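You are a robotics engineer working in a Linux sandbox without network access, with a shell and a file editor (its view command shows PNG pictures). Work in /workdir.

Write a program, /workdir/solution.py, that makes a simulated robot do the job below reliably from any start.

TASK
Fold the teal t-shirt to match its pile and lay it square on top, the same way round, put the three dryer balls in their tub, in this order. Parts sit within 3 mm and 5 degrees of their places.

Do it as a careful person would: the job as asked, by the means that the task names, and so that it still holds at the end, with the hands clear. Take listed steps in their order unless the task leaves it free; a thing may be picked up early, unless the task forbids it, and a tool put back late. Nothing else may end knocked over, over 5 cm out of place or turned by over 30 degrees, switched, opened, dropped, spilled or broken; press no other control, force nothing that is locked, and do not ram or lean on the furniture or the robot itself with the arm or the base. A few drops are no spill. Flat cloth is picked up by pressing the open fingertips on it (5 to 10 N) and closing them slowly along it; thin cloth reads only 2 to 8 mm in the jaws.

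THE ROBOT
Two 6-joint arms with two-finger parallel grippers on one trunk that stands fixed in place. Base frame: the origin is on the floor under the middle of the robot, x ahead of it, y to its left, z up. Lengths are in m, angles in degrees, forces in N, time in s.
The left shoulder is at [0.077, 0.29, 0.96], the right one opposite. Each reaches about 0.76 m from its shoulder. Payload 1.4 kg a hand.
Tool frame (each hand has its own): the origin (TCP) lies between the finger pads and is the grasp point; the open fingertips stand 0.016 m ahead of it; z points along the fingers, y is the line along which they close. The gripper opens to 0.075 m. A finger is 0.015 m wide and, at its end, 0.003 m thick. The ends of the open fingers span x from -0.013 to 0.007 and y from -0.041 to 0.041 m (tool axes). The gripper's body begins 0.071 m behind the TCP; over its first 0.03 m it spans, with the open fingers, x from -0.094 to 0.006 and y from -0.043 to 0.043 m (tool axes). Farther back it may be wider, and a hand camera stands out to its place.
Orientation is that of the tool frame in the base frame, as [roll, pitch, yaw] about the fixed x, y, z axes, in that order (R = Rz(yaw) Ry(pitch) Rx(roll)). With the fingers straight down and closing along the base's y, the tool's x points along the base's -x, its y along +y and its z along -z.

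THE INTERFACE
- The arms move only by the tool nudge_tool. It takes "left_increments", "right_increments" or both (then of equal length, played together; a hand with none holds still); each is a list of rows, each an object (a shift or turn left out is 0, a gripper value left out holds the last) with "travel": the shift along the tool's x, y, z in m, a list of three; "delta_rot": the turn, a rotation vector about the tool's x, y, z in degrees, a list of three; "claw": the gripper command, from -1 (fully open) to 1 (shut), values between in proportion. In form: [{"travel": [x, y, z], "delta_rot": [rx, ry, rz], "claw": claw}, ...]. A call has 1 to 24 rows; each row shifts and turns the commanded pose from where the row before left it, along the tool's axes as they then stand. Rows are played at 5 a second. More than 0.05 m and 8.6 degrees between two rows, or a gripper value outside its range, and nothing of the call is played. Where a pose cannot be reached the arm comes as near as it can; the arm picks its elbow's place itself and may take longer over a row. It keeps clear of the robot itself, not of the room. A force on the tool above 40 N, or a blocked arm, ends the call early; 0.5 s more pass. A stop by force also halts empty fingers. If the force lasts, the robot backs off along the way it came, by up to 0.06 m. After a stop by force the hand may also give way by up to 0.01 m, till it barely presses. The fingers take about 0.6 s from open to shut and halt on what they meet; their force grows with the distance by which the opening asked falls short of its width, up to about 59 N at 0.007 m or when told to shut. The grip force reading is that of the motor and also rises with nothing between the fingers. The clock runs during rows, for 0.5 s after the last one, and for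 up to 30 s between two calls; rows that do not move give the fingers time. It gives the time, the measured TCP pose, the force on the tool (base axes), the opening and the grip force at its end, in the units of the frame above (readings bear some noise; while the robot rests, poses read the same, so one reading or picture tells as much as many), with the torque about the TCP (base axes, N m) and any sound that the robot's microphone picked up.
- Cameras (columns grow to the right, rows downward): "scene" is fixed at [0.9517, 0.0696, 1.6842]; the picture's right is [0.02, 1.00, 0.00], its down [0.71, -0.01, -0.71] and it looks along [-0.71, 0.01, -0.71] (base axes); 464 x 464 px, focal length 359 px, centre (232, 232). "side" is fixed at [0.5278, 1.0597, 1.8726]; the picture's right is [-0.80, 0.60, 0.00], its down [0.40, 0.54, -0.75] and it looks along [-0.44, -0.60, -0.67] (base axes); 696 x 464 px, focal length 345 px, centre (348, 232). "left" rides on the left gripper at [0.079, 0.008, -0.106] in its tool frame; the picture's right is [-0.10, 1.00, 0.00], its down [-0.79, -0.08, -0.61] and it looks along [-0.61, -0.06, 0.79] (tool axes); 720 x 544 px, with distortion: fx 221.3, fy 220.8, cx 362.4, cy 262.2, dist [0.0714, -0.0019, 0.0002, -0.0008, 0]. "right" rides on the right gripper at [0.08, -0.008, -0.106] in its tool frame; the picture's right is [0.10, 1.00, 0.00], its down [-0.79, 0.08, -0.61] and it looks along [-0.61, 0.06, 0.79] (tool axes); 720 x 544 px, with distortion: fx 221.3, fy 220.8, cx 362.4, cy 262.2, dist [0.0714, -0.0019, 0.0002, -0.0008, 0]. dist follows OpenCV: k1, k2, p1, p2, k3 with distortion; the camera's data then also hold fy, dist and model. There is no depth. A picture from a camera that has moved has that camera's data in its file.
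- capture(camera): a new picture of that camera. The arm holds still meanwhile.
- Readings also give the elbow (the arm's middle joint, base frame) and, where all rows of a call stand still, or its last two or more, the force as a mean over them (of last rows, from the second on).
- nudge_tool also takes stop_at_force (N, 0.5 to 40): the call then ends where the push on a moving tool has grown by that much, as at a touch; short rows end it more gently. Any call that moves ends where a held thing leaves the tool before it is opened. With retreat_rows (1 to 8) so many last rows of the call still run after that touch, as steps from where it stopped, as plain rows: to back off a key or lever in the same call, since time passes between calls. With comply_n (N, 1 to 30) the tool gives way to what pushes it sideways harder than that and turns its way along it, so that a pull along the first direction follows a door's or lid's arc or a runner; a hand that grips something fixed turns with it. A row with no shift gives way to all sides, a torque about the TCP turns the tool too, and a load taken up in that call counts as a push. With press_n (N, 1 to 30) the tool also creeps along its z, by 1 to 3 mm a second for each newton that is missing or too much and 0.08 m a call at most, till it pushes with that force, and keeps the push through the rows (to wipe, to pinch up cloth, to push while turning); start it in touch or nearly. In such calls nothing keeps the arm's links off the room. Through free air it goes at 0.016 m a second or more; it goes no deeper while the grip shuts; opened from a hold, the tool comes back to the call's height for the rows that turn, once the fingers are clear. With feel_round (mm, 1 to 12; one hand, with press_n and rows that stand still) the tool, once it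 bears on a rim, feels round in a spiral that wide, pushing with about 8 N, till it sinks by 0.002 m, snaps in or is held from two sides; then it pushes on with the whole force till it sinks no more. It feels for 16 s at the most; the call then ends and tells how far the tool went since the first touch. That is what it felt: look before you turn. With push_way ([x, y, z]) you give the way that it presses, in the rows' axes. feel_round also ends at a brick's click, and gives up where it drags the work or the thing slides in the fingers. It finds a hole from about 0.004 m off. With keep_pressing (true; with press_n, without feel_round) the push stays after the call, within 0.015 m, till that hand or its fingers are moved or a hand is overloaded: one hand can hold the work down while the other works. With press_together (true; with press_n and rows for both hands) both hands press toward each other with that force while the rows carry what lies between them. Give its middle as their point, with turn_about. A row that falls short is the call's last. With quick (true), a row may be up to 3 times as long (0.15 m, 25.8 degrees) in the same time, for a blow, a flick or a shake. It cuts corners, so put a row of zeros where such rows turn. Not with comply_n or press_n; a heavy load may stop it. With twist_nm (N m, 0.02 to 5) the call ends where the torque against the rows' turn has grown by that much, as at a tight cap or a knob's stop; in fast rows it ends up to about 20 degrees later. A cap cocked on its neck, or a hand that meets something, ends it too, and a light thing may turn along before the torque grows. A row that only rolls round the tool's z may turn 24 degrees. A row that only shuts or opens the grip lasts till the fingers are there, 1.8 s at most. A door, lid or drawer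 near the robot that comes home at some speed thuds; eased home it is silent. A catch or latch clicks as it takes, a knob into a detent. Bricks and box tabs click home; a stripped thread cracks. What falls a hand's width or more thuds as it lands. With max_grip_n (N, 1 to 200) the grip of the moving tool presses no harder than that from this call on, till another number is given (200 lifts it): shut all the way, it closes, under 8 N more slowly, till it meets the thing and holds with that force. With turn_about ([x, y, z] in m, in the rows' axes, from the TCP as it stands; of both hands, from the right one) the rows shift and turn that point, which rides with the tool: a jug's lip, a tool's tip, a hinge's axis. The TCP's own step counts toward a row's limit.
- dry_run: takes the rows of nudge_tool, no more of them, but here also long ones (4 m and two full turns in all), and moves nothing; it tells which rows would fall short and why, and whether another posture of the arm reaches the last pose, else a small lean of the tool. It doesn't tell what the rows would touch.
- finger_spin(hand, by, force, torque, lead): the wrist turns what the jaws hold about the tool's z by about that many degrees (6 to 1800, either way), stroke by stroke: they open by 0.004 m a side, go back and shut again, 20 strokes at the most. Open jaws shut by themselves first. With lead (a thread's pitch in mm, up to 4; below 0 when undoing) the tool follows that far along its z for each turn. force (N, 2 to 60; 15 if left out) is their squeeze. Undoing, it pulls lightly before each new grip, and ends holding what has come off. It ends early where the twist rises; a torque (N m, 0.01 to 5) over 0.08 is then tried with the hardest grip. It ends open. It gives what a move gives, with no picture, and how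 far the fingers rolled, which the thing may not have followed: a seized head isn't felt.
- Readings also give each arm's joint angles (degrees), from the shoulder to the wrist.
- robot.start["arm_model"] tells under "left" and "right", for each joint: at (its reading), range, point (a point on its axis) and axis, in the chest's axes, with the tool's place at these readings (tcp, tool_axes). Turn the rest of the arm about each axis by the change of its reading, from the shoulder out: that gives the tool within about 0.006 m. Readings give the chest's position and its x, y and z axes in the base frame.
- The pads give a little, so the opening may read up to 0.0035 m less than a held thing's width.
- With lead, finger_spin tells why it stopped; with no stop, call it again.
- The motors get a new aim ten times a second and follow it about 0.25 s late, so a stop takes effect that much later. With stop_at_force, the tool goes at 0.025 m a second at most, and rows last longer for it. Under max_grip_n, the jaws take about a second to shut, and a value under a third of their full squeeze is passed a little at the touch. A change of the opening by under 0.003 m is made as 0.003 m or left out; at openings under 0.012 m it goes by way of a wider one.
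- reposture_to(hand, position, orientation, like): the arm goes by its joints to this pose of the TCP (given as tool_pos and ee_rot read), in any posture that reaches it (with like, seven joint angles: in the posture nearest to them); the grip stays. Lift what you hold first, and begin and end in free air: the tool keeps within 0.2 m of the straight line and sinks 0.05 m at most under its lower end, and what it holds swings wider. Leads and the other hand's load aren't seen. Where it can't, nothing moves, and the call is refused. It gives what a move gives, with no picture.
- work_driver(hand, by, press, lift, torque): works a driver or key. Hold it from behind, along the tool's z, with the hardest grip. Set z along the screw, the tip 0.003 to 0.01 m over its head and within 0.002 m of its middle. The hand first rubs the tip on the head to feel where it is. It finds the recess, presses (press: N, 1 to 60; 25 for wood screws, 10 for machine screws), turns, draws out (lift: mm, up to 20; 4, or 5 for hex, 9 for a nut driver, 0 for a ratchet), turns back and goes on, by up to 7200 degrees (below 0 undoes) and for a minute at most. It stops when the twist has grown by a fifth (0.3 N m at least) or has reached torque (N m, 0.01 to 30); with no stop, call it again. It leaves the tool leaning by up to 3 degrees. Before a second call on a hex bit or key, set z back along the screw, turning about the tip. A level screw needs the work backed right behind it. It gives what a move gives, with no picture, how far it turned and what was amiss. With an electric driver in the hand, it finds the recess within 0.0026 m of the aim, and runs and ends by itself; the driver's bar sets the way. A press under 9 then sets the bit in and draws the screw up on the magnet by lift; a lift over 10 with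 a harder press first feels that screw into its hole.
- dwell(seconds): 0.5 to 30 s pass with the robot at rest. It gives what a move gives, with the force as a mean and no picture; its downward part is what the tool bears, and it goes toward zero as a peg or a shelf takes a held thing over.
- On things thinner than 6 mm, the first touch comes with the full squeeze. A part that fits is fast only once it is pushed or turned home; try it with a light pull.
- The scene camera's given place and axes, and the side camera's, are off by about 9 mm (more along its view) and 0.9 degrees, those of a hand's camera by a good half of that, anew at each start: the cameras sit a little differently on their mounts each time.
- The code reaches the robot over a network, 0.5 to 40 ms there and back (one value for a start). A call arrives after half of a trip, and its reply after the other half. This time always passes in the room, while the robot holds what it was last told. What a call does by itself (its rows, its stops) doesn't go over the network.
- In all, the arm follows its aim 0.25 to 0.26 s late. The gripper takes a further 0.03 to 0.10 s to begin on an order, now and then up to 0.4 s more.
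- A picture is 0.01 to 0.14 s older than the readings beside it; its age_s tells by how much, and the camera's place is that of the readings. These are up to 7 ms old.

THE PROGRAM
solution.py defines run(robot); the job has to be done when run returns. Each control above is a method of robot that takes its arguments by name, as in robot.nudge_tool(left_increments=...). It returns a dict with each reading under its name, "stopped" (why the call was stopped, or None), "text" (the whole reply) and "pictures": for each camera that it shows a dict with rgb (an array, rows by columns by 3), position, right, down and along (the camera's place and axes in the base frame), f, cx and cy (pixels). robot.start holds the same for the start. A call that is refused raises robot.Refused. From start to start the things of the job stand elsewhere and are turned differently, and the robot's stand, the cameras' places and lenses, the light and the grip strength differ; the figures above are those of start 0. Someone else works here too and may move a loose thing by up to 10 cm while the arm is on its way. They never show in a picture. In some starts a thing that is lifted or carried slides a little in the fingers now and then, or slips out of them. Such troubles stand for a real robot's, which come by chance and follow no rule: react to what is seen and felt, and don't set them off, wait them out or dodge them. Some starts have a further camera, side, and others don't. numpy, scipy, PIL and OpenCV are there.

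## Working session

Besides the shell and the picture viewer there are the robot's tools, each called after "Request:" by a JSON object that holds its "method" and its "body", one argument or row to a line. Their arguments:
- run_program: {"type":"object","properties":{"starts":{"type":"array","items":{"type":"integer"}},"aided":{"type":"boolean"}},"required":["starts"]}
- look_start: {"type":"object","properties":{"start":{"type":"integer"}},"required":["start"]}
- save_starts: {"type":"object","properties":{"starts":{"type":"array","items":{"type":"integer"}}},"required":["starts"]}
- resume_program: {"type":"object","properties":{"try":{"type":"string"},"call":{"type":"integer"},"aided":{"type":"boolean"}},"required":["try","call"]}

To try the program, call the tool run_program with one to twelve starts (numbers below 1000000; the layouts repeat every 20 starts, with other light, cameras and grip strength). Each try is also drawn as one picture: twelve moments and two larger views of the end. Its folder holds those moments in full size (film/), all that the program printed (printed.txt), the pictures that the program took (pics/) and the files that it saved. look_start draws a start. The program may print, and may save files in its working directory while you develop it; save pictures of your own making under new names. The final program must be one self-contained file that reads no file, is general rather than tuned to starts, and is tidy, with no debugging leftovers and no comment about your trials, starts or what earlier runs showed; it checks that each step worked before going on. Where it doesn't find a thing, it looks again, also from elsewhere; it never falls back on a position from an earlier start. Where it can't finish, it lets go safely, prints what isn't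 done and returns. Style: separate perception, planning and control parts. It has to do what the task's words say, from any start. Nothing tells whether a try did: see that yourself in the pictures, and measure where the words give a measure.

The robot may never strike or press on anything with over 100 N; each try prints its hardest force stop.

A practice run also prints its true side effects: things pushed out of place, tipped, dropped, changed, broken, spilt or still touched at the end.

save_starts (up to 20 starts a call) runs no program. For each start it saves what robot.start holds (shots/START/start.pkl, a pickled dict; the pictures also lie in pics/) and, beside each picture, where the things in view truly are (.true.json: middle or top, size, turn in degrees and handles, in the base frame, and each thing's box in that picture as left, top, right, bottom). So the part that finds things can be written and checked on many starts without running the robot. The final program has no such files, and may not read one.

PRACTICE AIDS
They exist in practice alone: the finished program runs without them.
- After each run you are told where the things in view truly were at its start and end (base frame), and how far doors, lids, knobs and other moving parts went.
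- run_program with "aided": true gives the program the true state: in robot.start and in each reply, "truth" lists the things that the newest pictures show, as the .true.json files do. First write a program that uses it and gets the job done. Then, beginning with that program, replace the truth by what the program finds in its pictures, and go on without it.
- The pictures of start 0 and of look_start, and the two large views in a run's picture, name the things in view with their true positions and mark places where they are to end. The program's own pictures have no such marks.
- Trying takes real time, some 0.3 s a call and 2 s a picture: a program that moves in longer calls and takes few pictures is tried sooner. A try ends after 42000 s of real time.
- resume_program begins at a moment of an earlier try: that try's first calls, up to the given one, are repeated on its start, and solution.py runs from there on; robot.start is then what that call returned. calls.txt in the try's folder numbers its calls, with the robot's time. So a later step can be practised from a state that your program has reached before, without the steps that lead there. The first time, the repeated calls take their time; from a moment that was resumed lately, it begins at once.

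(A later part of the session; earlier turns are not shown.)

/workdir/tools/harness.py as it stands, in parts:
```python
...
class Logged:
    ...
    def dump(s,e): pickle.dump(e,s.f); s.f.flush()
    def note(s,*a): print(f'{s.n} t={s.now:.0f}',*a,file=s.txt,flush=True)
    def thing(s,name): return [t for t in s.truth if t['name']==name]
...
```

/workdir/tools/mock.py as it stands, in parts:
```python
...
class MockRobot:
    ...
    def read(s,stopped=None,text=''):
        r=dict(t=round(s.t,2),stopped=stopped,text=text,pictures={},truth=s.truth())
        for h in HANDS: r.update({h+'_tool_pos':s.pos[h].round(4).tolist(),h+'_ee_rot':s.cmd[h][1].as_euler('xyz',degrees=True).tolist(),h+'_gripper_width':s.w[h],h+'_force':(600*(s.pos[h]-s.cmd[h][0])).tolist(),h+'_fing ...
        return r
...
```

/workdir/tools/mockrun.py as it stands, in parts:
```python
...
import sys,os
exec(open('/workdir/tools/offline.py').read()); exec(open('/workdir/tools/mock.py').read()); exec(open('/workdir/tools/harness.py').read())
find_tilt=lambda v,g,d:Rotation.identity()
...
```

```bash
cd /workdir; python - <<'E'
p='tools/harness.py'; t=open(p).read()
t=t.replace("print(f'{s.n} t={s.now:.0f}',*a,file=s.txt,flush=True)","s.txt.write(' '.join(map(str,(f'{s.n} t={s.now:.0f}',*a)))+'\\n'); s.txt.flush()")
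open(p,'w').write(t)
E
wc -l src/*; time OMP_NUM_THREADS=1 python tools/mockrun.py c1 0; cut -c1-260 /tmp/mock/m_start0/notes.txt
```

```text
   60 src/10_geometry.py
  204 src/20_camera.py
  222 src/22_scene.py
  163 src/24_shirt.py
  152 src/30_motion.py
  187 src/32_plans.py
  127 src/40_control.py
  285 src/50_handling.py
  359 src/60_job.py
 1759 total
85 t=79 PRINT starting over: the shirt does not lie open with its back up
128 t=117 PRINT starting over: the shirt does not lie open with its back up
171 t=155 PRINT lay_flat: the right hand cannot get at the shirt
180 t=161 PRINT lay_flat: the right hand cannot get at the shirt
189 t=167 PRINT lay_flat: the right hand cannot get at the shirt
248 t=222 PRINT starting over: the shirt does not lie open with its back up
317 t=282 PRINT starting over: the shirt does not lie flat
572 t=498 PRINT starting over: the shirt no longer lies flat
627 t=550 PRINT starting over: the shirt does not lie open with its back up
668 t=586 PRINT starting over: the shirt does not lie open with its back up
992 t=850 PRINT Done: the shirt lies on its pile and the balls are in their tub.
min 2
0 real 100 sim 850 awake 410 []
0 t=0 variant {}
15 t=10 [0.741, 0.222, 0.596, -0.07, [0.61, -0.149]] Box([0.406, -0.381] hd -5.0 L 0.229 W 0.204) 0.7813 Box([0.669, -0.154] hd 0.0 L 0.124 W 0.124) [{'name': 'folded teal t-shirt', 'centre': [np.float64(0.4055807395519658), np.float64(-0.381794905583431), 0.7
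15 t=10 == open_up min 0 ([[469, 286, 742], [408, 217, 742], [395, 212, 742], [383, 275, 742], [456, 185, 754]], 0.75)
26 t=15   closer left [0.436, 0.13] [-2.0, 0.0]
28 t=19   held {'left': [0.435, 0.134]} [(0.004, 0, 8)] ([[468, 286, 742], [408, 217, 742], [394, 204, 742], [385, 254, 742], [463, 160, 742]], 0.75)
30 t=25   carried {'left': [0.388, 0.042, 1.191]} {'left': [0.412, 0.536, 0.761]} [0.004]
35 t=28   let go ([[395, 360, 742], [366, 201, 742], [397, 432, 742], [436, 443, 742], [363, 504, 746]], 0.75)
40 t=32   closer left [0.358, 0.194] [0.0, 2.0]
42 t=36   held {'left': [0.36, 0.198]} [(0.004, 0, 0)] ([[395, 360, 742], [360, 200, 742], [395, 428, 742], [436, 445, 742], [361, 500, 749]], 0.75)
44 t=41   carried {'left': [0.351, 0.075, 1.191]} {'left': [0.412, 0.536, 0.761]} [0.004]
49 t=45   let go ([[385, 440, 742], [397, 516, 743], [356, 221, 742], [325, 169, 742], [381, 139, 742]], 0.75)
54 t=48   closer left [0.324, 0.088] [-2.0, 2.0]
56 t=52   held {'left': [0.327, 0.091]} [(0.004, 0, -30)] ([[385, 439, 742], [395, 512, 742], [356, 222, 742], [325, 159, 742], [375, 119, 744]], 0.75)
58 t=57   carried {'left': [0.333, 0.022, 1.191]} {'left': [0.412, 0.536, 0.761]} [0.004]
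66 t=61   closer right [0.406, 0.044] [0.0, 0.0]
68 t=65   held {'right': [0.407, 0.048]} [(0.004, 9, 8)] ([[348, 204, 742], [407, 48, 742], [387, 208, 742], [414, 506, 742], [429, 489, 742]], 0.75)
74 t=68   hung [0.491, {'right': 8.107, 'left': -29.393}] ([[355, 257, 904], [362, 50, 1171], [369, 313, 913], [356, 559, 1091], [365, 521, 1114]], 0.75)
76 t=72   carried {'left': [0.192, 0.542, 1.131], 'right': [0.192, 0.05, 1.131]} {'left': [0.612, 0.542, 0.771], 'right': [0.612, 0.05, 0.771]} [0.004, 0.004]
78 t=74   let go ([[366, 265, 742], [588, 63, 742], [380, 305, 742], [587, 543, 742], [571, 519, 742]], 0.75)
78 t=74 == lay_flat min 0 ([[366, 265, 742], [588, 63, 742], [380, 305, 742], [587, 543, 742], [571, 519, 742]], 0.75)
85 t=79   spread Spread(ov 0.817 dbl 1 o [0.008, 0.22] hd -50 shr 0.85) print 0.0
85 t=79 PRINT starting over: the shirt does not lie open with its back up
85 t=79 == open_up min 0 ([[366, 265, 742], [588, 63, 742], [380, 305, 742], [587, 543, 742], [571, 519, 742]], 0.75)
95 t=84   closer left [0.6, 0.054] [0.0, -2.0]
97 t=88   held {'left': [0.595, 0.057]} [(0.004, 33, 7)] ([[366, 265, 742], [595, 55, 742], [379, 305, 742], [587, 543, 742], [572, 518, 742]], 0.75)
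99 t=93   carried {'left': [0.469, 0.003, 1.191]} {'left': [0.412, 0.536, 0.761]} [0.004]
107 t=98   closer right [0.282, 0.03] [2.0, 0.0]
109 t=102   held {'right': [0.284, 0.034]} [(0.004, 0, -218)] ([[367, 262, 742], [412, 536, 761], [387, 223, 742], [286, 34, 742], [360, 125, 744]], 0.75)
117 t=106   hung [0.542, {'right': -203.403, 'left': 21.597}] ([[340, 378, 918], [362, 567, 1171], [373, 458, 838], [362, 25, 1171], [355, 183, 909]], 0.75)
119 t=110   carried {'left': [0.192, 0.567, 1.131], 'right': [0.192, 0.025, 1.131]} {'left': [0.612, 0.567, 0.771], 'right': [0.612, 0.025, 0.771]} [0.004, 0.004]
121 t=112   let go ([[384, 362, 742], [600, 579, 756], [375, 437, 742], [578, 66, 742], [375, 190, 752]], 0.75)
121 t=112 == lay_flat min 0 ([[384, 362, 742], [600, 579, 756], [375, 437, 742], [578, 66, 742], [375, 190, 752]], 0.75)
128 t=117   spread Spread(ov 0.809 dbl 1 o [0.016, 0.23] hd 58 shr 0.97) print 4.3
128 t=117 PRINT starting over: the shirt does not lie open with its back up
128 t=117 == open_up min 0 ([[384, 362, 742], [600, 579, 756], [375, 437, 742], [578, 66, 742], [375, 190, 752]], 0.75)
138 t=122   closer left [0.57, 0.068] [0.0, -4.0]
140 t=126   held {'left': [0.566, 0.07]} [(0.004, 27, 22)] ([[384, 362, 742], [601, 581, 756], [376, 436, 742], [566, 66, 742], [379, 186, 750]], 0.75)
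142 t=131   carried {'left': [0.454, 0.008, 1.191]} {'left': [0.412, 0.536, 0.761]} [0.004]
150 t=135   closer right [0.33, 0.014] [-2.0, 0.0]
152 t=139   held {'right': [0.333, 0.019]} [(0.004, 0, -8)] ([[344, 218, 742], [331, 19, 742], [400, 122, 742], [412, 535, 761], [344, 354, 742]], 0.75)
158 t=142   hung [0.523, {'right': 1.433, 'left': 31.433}] ([[349, 268, 917], [362, 35, 1171], [387, 227, 839], [362, 558, 1172], [362, 469, 960]], 0.75)
160 t=146   carried {'left': [0.192, 0.557, 1.131], 'right': [0.192, 0.035, 1.131]} {'left': [0.612, 0.557, 0.771], 'right': [0.612, 0.035, 0.771]} [0.004, 0.004]
162 t=148   let go ([[374, 267, 742], [619, 40, 742], [350, 242, 742], [609, 532, 742], [411, 467, 742]], 0.75)
162 t=148 == lay_flat min 0 ([[374, 267, 742], [619, 40, 742], [350, 242, 742], [609, 532, 742], [411, 467, 742]], 0.75)
169 t=153   spread Spread(ov 0.856 dbl 1 o [0.011, 0.202] hd -133 shr 0.93) print 0.0
171 t=155 PRINT lay_flat: the right hand cannot get at the shirt
171 t=155   let go ([[374, 267, 742], [619, 40, 742], [350, 242, 742], [609, 532, 742], [411, 467, 742]], 0.75)
171 t=155 == lay_flat min 0 ([[374, 267, 742], [619, 40, 742], [350, 242, 742], [609, 532, 742], [411, 467, 742]], 0.75)
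178 t=159   spread Spread(ov 0.856 dbl 1 o [0.011, 0.202] hd -133 shr 0.93) print 0.0
180 t=161 PRINT lay_flat: the right hand cannot get at the shirt
180 t=161   let go ([[374, 267, 742], [619, 40, 742], [350, 242, 742], [609, 532, 742], [411, 467, 742]], 0.75)
180 t=161 == lay_flat min 0 ([[374, 267, 742], [619, 40, 742], [350, 242, 742], [609, 532, 742], [411, 467, 742]], 0.75)
187 t=165   spread Spread(ov 0.856 dbl 1 o [0.011, 0.202] hd -133 shr 0.93) print 0.0
189 t=167 PRINT lay_flat: the right hand cannot get at the shirt
189 t=167   let go ([[374, 267, 742], [619, 40, 742], [350, 242, 742], [609, 532, 742], [411, 467, 742]], 0.75)
189 t=167 == open_up min 0 ([[374, 267, 742], [619, 40, 742], [350, 242, 742], [609, 532, 742], [411, 467, 742]], 0.75)
200 t=173   closer left [0.52, 0.534] [-2.0, 2.0]
202 t=177   held {'left': [0.521, 0.53]} [(0.004, 15, 15)] ([[375, 269, 742], [608, 50, 742], [350, 260, 742], [596, 540, 742], [418, 486, 742]], 0.75)
205 t=183   carried {'left': [0.43, 0.241, 1.191]} {'left': [0.412, 0.536, 0.761]} [0.004]
210 t=187   let go ([[421, 205, 742], [391, 69, 742], [412, 215, 742], [407, 399, 742], [402, 436, 742]], 0.75)
215 t=190   closer left [0.378, 0.068] [0.0, 0.0]
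217 t=194   held {'left': [0.379, 0.072]} [(0.004, 0, 8)] ([[421, 205, 742], [379, 72, 742], [412, 215, 742], [407, 399, 742], [402, 436, 742]], 0.75)
219 t=199   carried {'left': [0.36, 0.011, 1.191]} {'left': [0.412, 0.536, 0.761]} [0.004]
227 t=202   closer right [0.42, 0.008] [0.0, 0.0]
229 t=206   held {'right': [0.419, 0.012]} [(0.004, 6, 22)] ([[330, 294, 742], [412, 536, 761], [416, 175, 742], [419, 12, 742], [348, 111, 742]], 0.75)
237 t=210   hung [0.535, {'right': 21.701, 'left': 6.701}] ([[371, 363, 922], [362, 563, 1171], [363, 434, 839], [362, 29, 1171], [354, 165, 929]], 0.75)
239 t=214   carried {'left': [0.192, 0.563, 1.131], 'right': [0.192, 0.029, 1.131]} {'left': [0.612, 0.563, 0.771], 'right': [0.612, 0.029, 0.771]} [0.004, 0.004]
241 t=217   let go ([[396, 358, 742], [626, 577, 742], [366, 408, 742], [575, 52, 742], [379, 168, 745]], 0.75)
241 t=217 == lay_flat min 0 ([[396, 358, 742], [626, 577, 742], [366, 408, 742], [575, 52, 742], [379, 168, 745]], 0.75)
248 t=222   spread Spread(ov 0.844 dbl 1 o [0.019, 0.222] hd 48 shr 0.96) print 33.1
248 t=222 PRINT starting over: the shirt does not lie open with its back up
248 t=222 == open_up min 0 ([[396, 358, 742], [626, 577, 742], [366, 408, 742], [575, 52, 742], [379, 168, 745]], 0.75)
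258 t=227   closer left [0.584, 0.05] [0.0, -4.0]
260 t=231   held {'left': [0.579, 0.052]} [(0.004, 33, 15)] ([[395, 358, 742], [626, 576, 742], [366, 407, 742], [579, 48, 742], [382, 164, 744]], 0.75)
262 t=236   carried {'left': [0.461, -0.001, 1.191]} {'left': [0.412, 0.536, 0.761]} [0.004]
270 t=239   closer right [0.322, 0.036] [-2.0, 2.0]
272 t=243   held {'right': [0.324, 0.04]} [(0.004, 0, -15)] ([[407, 249, 742], [303, 53, 742], [357, 136, 742], [412, 536, 761], [402, 349, 742]], 0.75)
280 t=247   hung [0.519, {'right': -4.695, 'left': 25.305}] ([[349, 266, 917], [369, 33, 1151], [362, 200, 845], [362, 556, 1171], [362, 460, 964]], 0.75)
282 t=251   carried {'left': [0.192, 0.556, 1.131], 'right': [0.192, 0.036, 1.131]} {'left': [0.612, 0.556, 0.771], 'right': [0.612, 0.036, 0.771]} [0.004, 0.004]
284 t=254   let go ([[385, 267, 742], [610, 51, 742], [420, 210, 742], [615, 567, 742], [410, 458, 742]], 0.75)
284 t=254 == lay_flat min 1 ([[385, 267, 742], [610, 51, 742], [420, 210, 742], [615, 567, 742], [410, 458, 742]], 0.75)
291 t=258   spread Spread(ov 0.889 dbl 1 o [0.027, 0.194] hd -137 shr 0.90) print 0.0
297 t=263   closer left [0.588, 0.548] [0.0, 4.0]
298 t=263   closer right [0.364, 0.274] [2.0, -2.0]
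300 t=267   held {'left': [0.584, 0.545], 'right': [0.367, 0.286]} [(0.004, 30, 15), (0.004, 42, 75)] ([[369, 284, 742], [597, 46, 742], [414, 217, 742], [600, 561, 742], [407, 458, 742]], 0.75)
306 t=270   hung [0.341, {'right': 114.166, 'left': 54.166}] ([[362, 22, 1197], [372, -13, 837], [384, 31, 1119], [364, 372, 1179], [371, 183, 1107]], 0.75)
308 t=275   carried {'left': [0.697, 0.362, 1.187], 'right': [0.697, 0.022, 1.187]} {'left': [0.228, 0.362, 0.753], 'right': [0.228, 0.022, 0.753]} [0.004, 0.004]
310 t=277   let go ([[232, 22, 742], [532, -23, 742], [288, 46, 742], [235, 384, 742], [309, 181, 742]], 0.75)
310 t=277 == draw_up min 1 ([[232, 22, 742], [532, -23, 742], [288, 46, 742], [235, 384, 742], [309, 181, 742]], 0.75)
317 t=282   spread Spread(ov 0.669 dbl 0 o [0.01, 0.38] hd 185 shr 0.91) print 0.0
317 t=282 PRINT starting over: the shirt does not lie flat
317 t=282 == open_up min 1 ([[232, 22, 742], [532, -23, 742], [288, 46, 742], [235, 384, 742], [309, 181, 742]], 0.75)
327 t=287   closer left [0.27, -0.008] [0.0, -2.0]
329 t=291   held {'left': [0.272, -0.004]} [(0.004, 0, -8)] ([[228, 3, 742], [526, -1, 742], [302, 16, 742], [236, 386, 742], [309, 182, 742]], 0.75)
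331 t=296   carried {'left': [0.307, -0.028, 1.191]} {'left': [0.412, 0.536, 0.761]} [0.004]
336 t=300   let go ([[434, 495, 742], [337, 277, 742], [435, 532, 742], [422, 192, 742], [415, 355, 742]], 0.75)
341 t=303   closer left [0.408, 0.176] [0.0, 2.0]
343 t=307   held {'left': [0.409, 0.18]} [(0.004, 0, -30)] ([[435, 495, 742], [337, 277, 742], [435, 532, 742], [409, 182, 742], [412, 350, 742]], 0.75)
345 t=312   carried {'left': [0.376, 0.066, 1.191]} {'left': [0.412, 0.536, 0.761]} [0.004]
353 t=316   closer right [0.312, 0.068] [-2.0, 2.0]
355 t=320   held {'right': [0.313, 0.072]} [(0.004, 0, -15)] ([[388, 258, 742], [311, 74, 742], [411, 135, 742], [412, 536, 761], [369, 357, 742]], 0.75)
363 t=324   hung [0.488, {'right': -2.685, 'left': -17.685}] ([[355, 286, 922], [362, 52, 1171], [370, 253, 867], [362, 540, 1171], [363, 482, 989]], 0.75)
365 t=327   carried {'left': [0.192, 0.54, 1.131], 'right': [0.192, 0.052, 1.131]} {'left': [0.612, 0.54, 0.771], 'right': [0.612, 0.052, 0.771]} [0.004, 0.004]
367 t=330   let go ([[386, 284, 742], [615, 82, 742], [391, 239, 742], [596, 540, 742], [433, 484, 742]], 0.75)
367 t=330 == lay_flat min 1 ([[386, 284, 742], [615, 82, 742], [391, 239, 742], [596, 540, 742], [433, 484, 742]], 0.75)
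374 t=334   spread Spread(ov 0.892 dbl 1 o [0.01, 0.186] hd -135 shr 0.91) print 0.0
380 t=339   closer left [0.596, 0.562] [-2.0, 4.0]
381 t=339   closer right [0.338, 0.294] [0.0, -2.0]
383 t=343   held {'left': [0.589, 0.553], 'right': [0.341, 0.303]} [(0.004, 36, -15), (0.004, 42, 68)] ([[386, 283, 742], [606, 71, 745], [380, 248, 742], [588, 557, 742], [430, 487, 742]], 0.75)
389 t=346   hung [0.355, {'right': 111.514, 'left': 29.014}] ([[354, 378, 808], [319, 32, 812], [325, 2, 1123], [362, 370, 1197], [350, 208, 1135]], 0.75)
391 t=351   carried {'left': [0.712, 0.37, 1.187], 'right': [0.712, 0.014, 1.187]} {'left': [0.228, 0.37, 0.753], 'right': [0.228, 0.014, 0.753]} [0.004, 0.004]
393 t=354   let go ([[615, 381, 742], [616, 24, 742], [278, -12, 742], [221, 399, 744], [283, 204, 742]], 0.75)
393 t=354 == draw_up min 1 ([[615, 381, 742], [616, 24, 742], [278, -12, 742], [221, 399, 744], [283, 204, 742]], 0.75)
400 t=358   spread Spread(ov 0.913 dbl 0 o [0.008, 0.435] hd 180 shr 1.01) print 0.0
406 t=362   closer left [0.612, 0.376] [0.0, 4.0]
407 t=362   closer right [0.61, 0.026] [0.0, -4.0]
409 t=366   held {'left': [0.606, 0.358], 'right': [0.606, 0.045]} [(0.004, 27, -38), (0.004, 39, 38)] ([[606, 362, 742], [606, 42, 742], [286, -16, 742], [237, 412, 742], [291, 204, 742]], 0.75)
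411 t=369   carried {'left': [0.606, 0.362, 0.766], 'right': [0.606, 0.041, 0.766]} {'left': [0.693, 0.366, 0.766], 'right': [0.692, 0.037, 0.766]} [0.004, 0.004]
413 t=371   let go ([[711, 379, 742], [709, 24, 742], [361, -32, 742], [334, 434, 742], [375, 203, 742]], 0.75)
413 t=371 == measure min 1 ([[711, 379, 742], [709, 24, 742], [361, -32, 742], [334, 434, 742], [375, 203, 742]], 0.75)
420 t=376   spread Spread(ov 0.873 dbl 0 o [0.008, 0.475] hd 180 shr 0.94) print 0.0
420 t=376 == fold_sides min 1 ([[711, 379, 742], [709, 24, 742], [361, -32, 742], [334, 434, 742], [375, 203, 742]], 0.75)
426 t=378   body Box([0.481, 0.204] hd 180.0 L 0.447 W 0.356) Box([0.507, 0.188] hd 180.0 L 0.398 W 0.412)
430 t=381   closer left [0.654, 0.026] [-2.0, 0.0]
432 t=385   held {'left': [0.648, 0.027]} [(0.004, 42, -15)] ([[715, 370, 742], [705, 9, 742], [361, -33, 742], [335, 434, 742], [375, 203, 742]], 0.75)
434 t=387   carried {'left': [0.646, 0.06, 0.78]} {'left': [0.646, 0.191, 0.763]} [0.004]
436 t=389   let go ([[715, 371, 742], [641, 146, 742], [428, -8, 742], [335, 434, 742], [380, 207, 742]], 0.75)
442 t=392   body Box([0.483, 0.2] hd 180.0 L 0.447 W 0.356) Box([0.509, 0.199] hd 180.0 L 0.393 W 0.394)
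< truncated lines 152-173 >
...eld {'left': [0.533, 0.088]} [(0.004, 15, 0)] ([[665, 235, 742], [628, 153, 742], [413, 216, 742], [412, 249, 742], [384, 221, 742]], 0.75)
516 t=455   carried {'left': [0.533, 0.092, 0.763]} {'left': [0.533, 0.117, 0.763]} [0.004]
518 t=457   let go ([[665, 235, 742], [628, 154, 742], [413, 215, 742], [412, 249, 742], [384, 221, 742]], 0.75)
524 t=460   body Box([0.483, 0.202] hd 180.0 L 0.447 W 0.356) Box([0.511, 0.207] hd 180.0 L 0.381 W 0.216)
528 t=462   closer left [0.55, 0.084] [-2.0, -2.0]
530 t=466   held {'left': [0.55, 0.088]} [(0.004, 18, 0)] ([[665, 235, 742], [619, 156, 742], [413, 215, 742], [412, 249, 742], [384, 221, 742]], 0.75)
532 t=468   carried {'left': [0.548, 0.092, 0.763]} {'left': [0.548, 0.118, 0.763]} [0.004]
534 t=470   let go ([[665, 235, 742], [619, 162, 742], [414, 214, 742], [412, 249, 742], [384, 221, 742]], 0.75)
540 t=473   body Box([0.483, 0.202] hd 180.0 L 0.447 W 0.356) Box([0.51, 0.207] hd 180.0 L 0.379 W 0.216)
544 t=475   closer left [0.472, 0.326] [0.0, 2.0]
546 t=479   held {'left': [0.471, 0.322]} [(0.004, 3, 0)] ([[663, 234, 742], [619, 162, 742], [414, 214, 742], [437, 293, 742], [384, 221, 742]], 0.75)
548 t=480   carried {'left': [0.471, 0.316, 0.763]} {'left': [0.471, 0.285, 0.763]} [0.004]
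550 t=482   let go ([[655, 231, 742], [619, 162, 742], [414, 214, 742], [423, 278, 742], [384, 222, 742]], 0.75)
556 t=485   body Box([0.483, 0.202] hd 180.0 L 0.447 W 0.356) Box([0.512, 0.21] hd 180.0 L 0.379 W 0.223)
560 t=487   closer left [0.49, 0.332] [0.0, 2.0]
562 t=491   held {'left': [0.489, 0.328]} [(0.004, 3, 0)] ([[646, 229, 742], [618, 171, 742], [414, 214, 742], [426, 275, 742], [385, 223, 742]], 0.75)
564 t=492   carried {'left': [0.489, 0.319, 0.763]} {'left': [0.489, 0.277, 0.763]} [0.004]
566 t=495   let go ([[641, 229, 742], [618, 171, 742], [414, 214, 742], [435, 278, 742], [386, 223, 742]], 0.75)
572 t=498   body Box([0.477, 0.208] hd 180.0 L 0.447 W 0.356) None
572 t=498 PRINT starting over: the shirt no longer lies flat
572 t=498 == open_up min 1 ([[641, 229, 742], [618, 171, 742], [414, 214, 742], [435, 278, 742], [386, 223, 742]], 0.75)
582 t=502   closer left [0.328, 0.136] [2.0, 0.0]
584 t=506   held {'left': [0.331, 0.138]} [(0.004, 0, -60)] ([[641, 229, 742], [618, 171, 742], [413, 218, 742], [435, 278, 742], [379, 216, 742]], 0.75)
586 t=512   carried {'left': [0.338, 0.044, 1.191]} {'left': [0.412, 0.536, 0.761]} [0.004]
591 t=516   let go ([[321, 160, 742], [427, 193, 742], [422, 449, 742], [402, 258, 742], [443, 462, 742]], 0.75)
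596 t=519   closer left [0.3, 0.136] [-2.0, 2.0]
598 t=523   held {'left': [0.302, 0.14]} [(0.004, 0, -15)] ([[320, 152, 742], [427, 193, 742], [422, 449, 742], [402, 258, 742], [443, 462, 742]], 0.75)
600 t=528   carried {'left': [0.321, 0.046, 1.191]} {'left': [0.412, 0.536, 0.761]} [0.004]
608 t=532   closer right [0.462, 0.038] [0.0, 0.0]
610 t=536   held {'right': [0.459, 0.047]} [(0.004, 18, 30)] ([[388, 527, 743], [386, 305, 742], [308, 59, 742], [410, 212, 742], [383, 98, 742]], 0.75)
616 t=539   hung [0.487, {'right': 24.565, 'left': -20.435}] ([[368, 544, 1129], [357, 408, 925], [342, 52, 1015], [375, 291, 879], [338, 113, 1089]], 0.75)
618 t=543   carried {'left': [0.192, 0.539, 1.131], 'right': [0.192, 0.053, 1.131]} {'left': [0.612, 0.539, 0.771], 'right': [0.612, 0.053, 0.771]} [0.004, 0.004]
620 t=545   let go ([[595, 553, 742], [377, 403, 742], [473, 47, 742], [403, 302, 742], [535, 128, 742]], 0.75)
620 t=545 == lay_flat min 1 ([[595, 553, 742], [377, 403, 742], [473, 47, 742], [403, 302, 742], [535, 128, 742]], 0.75)
627 t=550   spread Spread(ov 0.888 dbl 1 o [0.001, 0.217] hd 119 shr 0.88) print 3.5
627 t=550 PRINT starting over: the shirt does not lie open with its back up
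627 t=550 == open_up min 1 ([[595, 553, 742], [377, 403, 742], [473, 47, 742], [403, 302, 742], [535, 128, 742]], 0.75)
637 t=555   closer left [0.602, 0.044] [-2.0, -4.0]
639 t=559   held {'left': [0.597, 0.046]} [(0.004, 36, 15)] ([[596, 553, 742], [379, 389, 742], [480, 32, 742], [406, 301, 742], [534, 117, 742]], 0.75)
641 t=564   carried {'left': [0.468, -0.004, 1.191]} {'left': [0.412, 0.536, 0.761]} [0.004]
649 t=567   closer right [0.276, 0.04] [-2.0, 2.0]
651 t=571   held {'right': [0.282, 0.046]} [(0.004, 0, -22)] ([[280, 48, 742], [384, 176, 742], [404, 468, 742], [356, 238, 742], [420, 480, 742]], 0.75)
657 t=575   hung [0.502, {'right': -7.332, 'left': 30.168}] ([[362, 45, 1171], [337, 246, 894], [376, 580, 1063], [364, 303, 890], [365, 522, 1078]], 0.75)
659 t=579   carried {'left': [0.192, 0.547, 1.131], 'right': [0.192, 0.045, 1.131]} {'left': [0.612, 0.547, 0.771], 'right': [0.612, 0.045, 0.771]} [0.004, 0.004]
661 t=581   let go ([[603, 44, 742], [373, 250, 742], [534, 568, 742], [351, 297, 742], [534, 520, 742]], 0.75)
661 t=581 == lay_flat min 1 ([[603, 44, 742], [373, 250, 742], [534, 568, 742], [351, 297, 742], [534, 520, 742]], 0.75)
668 t=586   spread Spread(ov 0.874 dbl 1 o [-0.005, 0.217] hd -53 shr 0.88) print 7.0
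668 t=586 PRINT starting over: the shirt does not lie open with its back up
668 t=586 == open_up min 1 ([[603, 44, 742], [373, 250, 742], [534, 568, 742], [351, 297, 742], [534, 520, 742]], 0.75)
678 t=590   closer left [0.598, 0.046] [-2.0, -2.0]
680 t=594   held {'left': [0.592, 0.048]} [(0.004, 33, 7)] ([[605, 31, 742], [375, 243, 742], [533, 569, 742], [351, 291, 742], [538, 509, 742]], 0.75)
682 t=600   carried {'left': [0.466, -0.002, 1.191]} {'left': [0.412, 0.536, 0.761]} [0.004]
690 t=603   closer right [0.29, 0.064] [-2.0, 2.0]
692 t=607   held {'right': [0.295, 0.066]} [(0.004, 0, -22)] ([[403, 535, 742], [341, 269, 742], [293, 68, 742], [416, 233, 742], [339, 125, 742]], 0.75)
700 t=611   hung [0.494, {'right': -8.183, 'left': 21.817}] ([[353, 537, 1152], [357, 325, 945], [362, 49, 1171], [369, 372, 861], [352, 119, 1001]], 0.75)
702 t=615   carried {'left': [0.192, 0.543, 1.131], 'right': [0.192, 0.049, 1.131]} {'left': [0.612, 0.543, 0.771], 'right': [0.612, 0.049, 0.771]} [0.004, 0.004]
704 t=618   let go ([[609, 536, 742], [440, 329, 742], [585, 33, 742], [392, 357, 742], [447, 115, 742]], 0.75)
704 t=618 == lay_flat min 1 ([[609, 536, 742], [440, 329, 742], [585, 33, 742], [392, 357, 742], [447, 115, 742]], 0.75)
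711 t=622   spread Spread(ov 0.898 dbl 1 o [0.019, 0.197] hd 47 shr 0.88) print 0.0
717 t=626   closer left [0.344, 0.294] [2.0, 4.0]
718 t=626   closer right [0.61, 0.036] [0.0, -4.0]
720 t=630   held {'left': [0.345, 0.292], 'right': [0.609, 0.038]} [(0.004, 0, -83), (0.004, 42, 38)] ([[600, 537, 742], [440, 329, 742], [587, 32, 742], [381, 355, 742], [441, 115, 742]], 0.75)
726 t=634   hung [0.371, {'right': -7.439, 'left': -127.439}] ([[326, 380, 806], [364, 34, 786], [360, 26, 1131], [361, 373, 1129], [342, 183, 1141]], 0.75)
728 t=639   carried {'left': [0.712, 0.377, 1.187], 'right': [0.712, 0.007, 1.187]} {'left': [0.228, 0.377, 0.753], 'right': [0.228, 0.007, 0.753]} [0.004, 0.004]
730 t=641   let go ([[615, 387, 742], [633, 31, 742], [271, -9, 742], [274, 400, 742], [218, 199, 746]], 0.75)
730 t=641 == draw_up min 1 ([[615, 387, 742], [633, 31, 742], [271, -9, 742], [274, 400, 742], [218, 199, 746]], 0.75)
737 t=645   spread Spread(ov 0.918 dbl 0 o [-0.008, 0.445] hd 182 shr 1.00) print 0.0
743 t=649   closer left [0.612, 0.382] [2.0, 4.0]
744 t=649   closer right [0.626, 0.032] [0.0, -4.0]
746 t=653   held {'left': [0.608, 0.363], 'right': [0.619, 0.05]} [(0.004, 27, -38), (0.004, 42, 30)] ([[610, 367, 742], [629, 27, 742], [277, -6, 742], [274, 402, 742], [228, 199, 744]], 0.75)
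748 t=656   carried {'left': [0.61, 0.367, 0.766], 'right': [0.619, 0.046, 0.766]} {'left': [0.682, 0.371, 0.766], 'right': [0.691, 0.042, 0.766]} [0.004, 0.004]
750 t=658   let go ([[698, 385, 742], [692, 46, 742], [334, -47, 742], [340, 419, 742], [240, 194, 742]], 0.75)
750 t=658 == measure min 1 ([[698, 385, 742], [692, 46, 742], [334, -47, 742], [340, 419, 742], [240, 194, 742]], 0.75)
757 t=663   spread Spread(ov 0.934 dbl 0 o [0.002, 0.478] hd 180 shr 0.98) print 0.0
757 t=663 == fold_sides min 1 ([[698, 385, 742], [692, 46, 742], [334, -47, 742], [340, 419, 742], [240, 194, 742]], 0.75)
763 t=666   body Box([0.463, 0.206] hd 180.0 L 0.463 W 0.356) Box([0.47, 0.197] hd 180.0 L 0.454 W 0.419)
767 t=668   closer left [0.658, 0.032] [-2.0, 0.0]
769 t=672   held {'left': [0.65, 0.034]} [(0.004, 42, -23)] ([[702, 378, 742], [681, 37, 742], [334, -47, 742], [341, 419, 742], [241, 194, 742]], 0.75)
771 t=674   carried {'left': [0.648, 0.065, 0.777]} {'left': [0.648, 0.189, 0.763]} [0.004]
773 t=677   let go ([[702, 379, 742], [648, 152, 742], [435, 12, 742], [341, 419, 742], [251, 186, 742]], 0.75)
779 t=680   body Box([0.465, 0.204] hd 180.0 L 0.463 W 0.356) Box([0.473, 0.228] hd 180.0 L 0.447 W 0.363)
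783 t=682   closer left [0.662, 0.376] [0.0, 2.0]
785 t=686   held {'left': [0.662, 0.376]} [(0.004, 33, 0)] ([[702, 387, 742], [648, 152, 742], [435, 12, 742], [341, 419, 742], [251, 186, 742]], 0.75)
787 t=688   carried {'left': [0.662, 0.347, 0.777]} {'left': [0.662, 0.224, 0.763]} [0.004]
789 t=690   let go ([[692, 225, 742], [648, 152, 742], [435, 12, 742], [370, 312, 742], [252, 187, 742]], 0.75)
795 t=693   body Box([0.465, 0.204] hd 180.0 L 0.463 W 0.356) Box([0.474, 0.175] hd 180.0 L 0.449 W 0.266)
799 t=695   closer left [0.434, 0.016] [0.0, -4.0]
801 t=699   held {'left': [0.431, 0.019]} [(0.004, 3, 22)] ([[692, 225, 742], [648, 152, 742], [431, 15, 742], [370, 312, 742], [252, 187, 742]], 0.75)
803 t=701   carried {'left': [0.431, 0.049, 0.781]} {'left': [0.431, 0.183, 0.763]} [0.004]
805 t=704   let go ([[692, 225, 742], [648, 152, 742], [426, 184, 742], [370, 312, 742], [252, 187, 742]], 0.75)
811 t=706   body Box([0.465, 0.204] hd 180.0 L 0.463 W 0.356) Box([0.474, 0.201] hd 180.0 L 0.449 W 0.212)
815 t=708   closer left [0.448, 0.084] [0.0, -2.0]
817 t=712   held {'left': [0.448, 0.088]} [(0.004, 3, -8)] ([[692, 225, 742], [642, 155, 742], [439, 183, 743], [370, 312, 742], [258, 179, 742]], 0.75)
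819 t=714   carried {'left': [0.448, 0.092, 0.763]} {'left': [0.448, 0.117, 0.763]} [0.004]
821 t=716   let go ([[692, 225, 742], [642, 156, 742], [446, 173, 742], [370, 312, 742], [256, 181, 742]], 0.75)
827 t=719   body Box([0.465, 0.204] hd 180.0 L 0.463 W 0.356) Box([0.474, 0.195] hd 180.0 L 0.445 W 0.225)
831 t=720   closer left [0.376, 0.328] [0.0, 2.0]
833 t=724   held {'left': [0.375, 0.324]} [(0.004, 0, 0)] ([[689, 223, 742], [642, 156, 742], [446, 173, 742], [375, 326, 742], [256, 181, 742]], 0.75)
835 t=726   carried {'left': [0.375, 0.319, 0.763]} {'left': [0.375, 0.291, 0.763]} [0.004]
837 t=728   let go ([[689, 223, 742], [642, 156, 742], [446, 173, 742], [344, 300, 742], [256, 181, 742]], 0.75)
843 t=731   body Box([0.465, 0.204] hd 180.0 L 0.463 W 0.356) Box([0.474, 0.194] hd 180.0 L 0.445 W 0.223)
847 t=733   closer left [0.46, 0.068] [-2.0, -2.0]
849 t=737   held {'left': [0.461, 0.072]} [(0.004, 3, 7)] ([[688, 222, 742], [641, 154, 742], [469, 145, 742], [344, 299, 742], [263, 173, 742]], 0.75)
851 t=738   carried {'left': [0.459, 0.083, 0.763]} {'left': [0.459, 0.134, 0.763]} [0.004]
853 t=740   let go ([[688, 222, 742], [640, 154, 742], [466, 155, 742], [344, 298, 742], [269, 169, 742]], 0.75)
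859 t=743   body Box([0.465, 0.204] hd 180.0 L 0.463 W 0.356) Box([0.48, 0.202] hd 180.0 L 0.433 W 0.210)
859 t=743 == fold_across min 1 ([[688, 222, 742], [640, 154, 742], [466, 155, 742], [344, 298, 742], [269, 169, 742]], 0.75)
865 t=746   body Box([0.465, 0.204] hd 180.0 L 0.463 W 0.356) Box([0.48, 0.202] hd 180.0 L 0.433 W 0.210)
865 t=746   box Box([0.48, 0.202] hd 180.0 L 0.433 W 0.210) match 0.87
871 t=750   closer left [0.302, 0.28] [2.0, 4.0]
872 t=750   closer right [0.27, 0.12] [0.0, -4.0]
874 t=754   held {'left': [0.31, 0.277], 'right': [0.278, 0.123]} [(0.004, 15, -83), (0.004, 21, 83)] ([[681, 216, 742], [640, 154, 742], [456, 156, 742], [336, 298, 742], [273, 178, 742]], 0.75)
879 t=757   hem -0.275 [0.57, 0.2] ([[566, 232, 742], [574, 221, 742], [238, 148, 766], [282, 259, 817], [277, 173, 950]], 0.75)
881 t=760   carried {'left': [0.394, 0.284, 0.928], 'right': [0.394, 0.116, 0.928]} {'left': [0.607, 0.284, 0.771], 'right': [0.607, 0.116, 0.771]} [0.004, 0.004]
883 t=762   let go ([[555, 235, 742], [564, 225, 742], [435, 134, 742], [480, 263, 742], [598, 184, 742]], 0.75)
883 t=762 == stack min 2 ([[555, 235, 742], [564, 225, 742], [435, 134, 742], [480, 263, 742], [598, 184, 742]], 0.75)
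891 t=768   pile Box([0.406, -0.381] hd -5.0 L 0.229 W 0.204)
897 t=771   box Box([0.499, 0.217] hd -5.0 L 0.216 W 0.215) match 0.89
903 t=775   closer left [0.394, 0.308] [2.0, 8.0]
904 t=775   closer right [0.38, 0.148] [6.0, -10.0]
906 t=779   held {'left': [0.402, 0.305], 'right': [0.388, 0.148]} [(0.004, 15, -90), (0.004, 24, 82)] ([[533, 225, 742], [538, 229, 742], [464, 150, 742], [476, 258, 742], [586, 179, 747]], 0.75)
908 t=782   carried {'left': [0.512, 0.305, 0.911], 'right': [0.497, 0.128, 0.911]} {'left': [0.47, 0.309, 1.063], 'right': [0.455, 0.131, 1.063]} [0.004, 0.004]
911 t=790   carried {'left': [0.35, -0.286, 1.073], 'right': [0.335, -0.464, 1.073]} {'left': [0.31, -0.283, 0.799], 'right': [0.295, -0.46, 0.799]} [0.004, 0.004]
913 t=792   let go ([[423, -273, 783], [451, -470, 783], [348, -466, 783], [530, -333, 783], [453, -430, 784]], 0.75)
913 t=792 == check_stack min 2 ([[423, -273, 783], [451, -470, 783], [348, -466, 783], [530, -333, 783], [453, -430, 784]], 0.75)
920 t=797 == balls [{'name': 'teal t-shirt', 'own_corners': [[0.423, -0.273, 0.783], [0.451, -0.47, 0.783], [0.348, -0.466, 0.783], [0.53, -0.333, 0.783]], 'neck': [0.453, -0.43, 0.784], 'centre': [0.396, -0.378, 0.792], 'lies_open': 0, 'top_z': 0.75}]
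929 t=802   balls [[[0.47, -0.131, 0.774], [0.535, -0.19, 0.774], [0.55, -0.111, 0.774]], []] Box([0.669, -0.152] hd 0.0 L 0.124 W 0.124) [[0.55, -0.11, 0.773], [0.535, -0.19, 0.773], [0.47, -0.13, 0.773]]
950 t=818   balls [[[0.535, -0.19, 0.774], [0.55, -0.111, 0.774]], [[0.649, -0.176, 0.774]]] Box([0.669, -0.152] hd 0.0 L 0.124 W 0.124) [[0.55, -0.11, 0.773], [0.535, -0.19, 0.773], [0.6461371134020614, -0.17531134020618627, 0.776]]
971 t=834   balls [[[0.55, -0.111, 0.774]], [[0.698, -0.128, 0.774], [0.649, -0.176, 0.774]]] Box([0.67, -0.151] hd 0.0 L 0.126 W 0.126) [[0.55, -0.11, 0.773], [0.6928597938144322, -0.12868865979381516, 0.776], [0.6461371134020614, -0.17531134020618627, 0.776]
992 t=850   balls [[], [[0.649, -0.174, 0.774], [0.648, -0.127, 0.774], [0.696, -0.128, 0.774]]] Box([0.67, -0.151] hd 0.0 L 0.126 W 0.126) [[0.646075257731957, -0.1266268041237121, 0.776], [0.6928597938144322, -0.12868865979381516, 0.776], [0.6461371134020614
992 t=850 missing 0
992 t=850   let go ([[423, -273, 783], [451, -470, 783], [348, -466, 783], [530, -333, 783], [453, -430, 784]], 0.75)
992 t=850 PRINT Done: the shirt lies on its pile and the balls are in their tub.
real	1m40.523s
user	1m38.747s
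sys	0m2.321s
```

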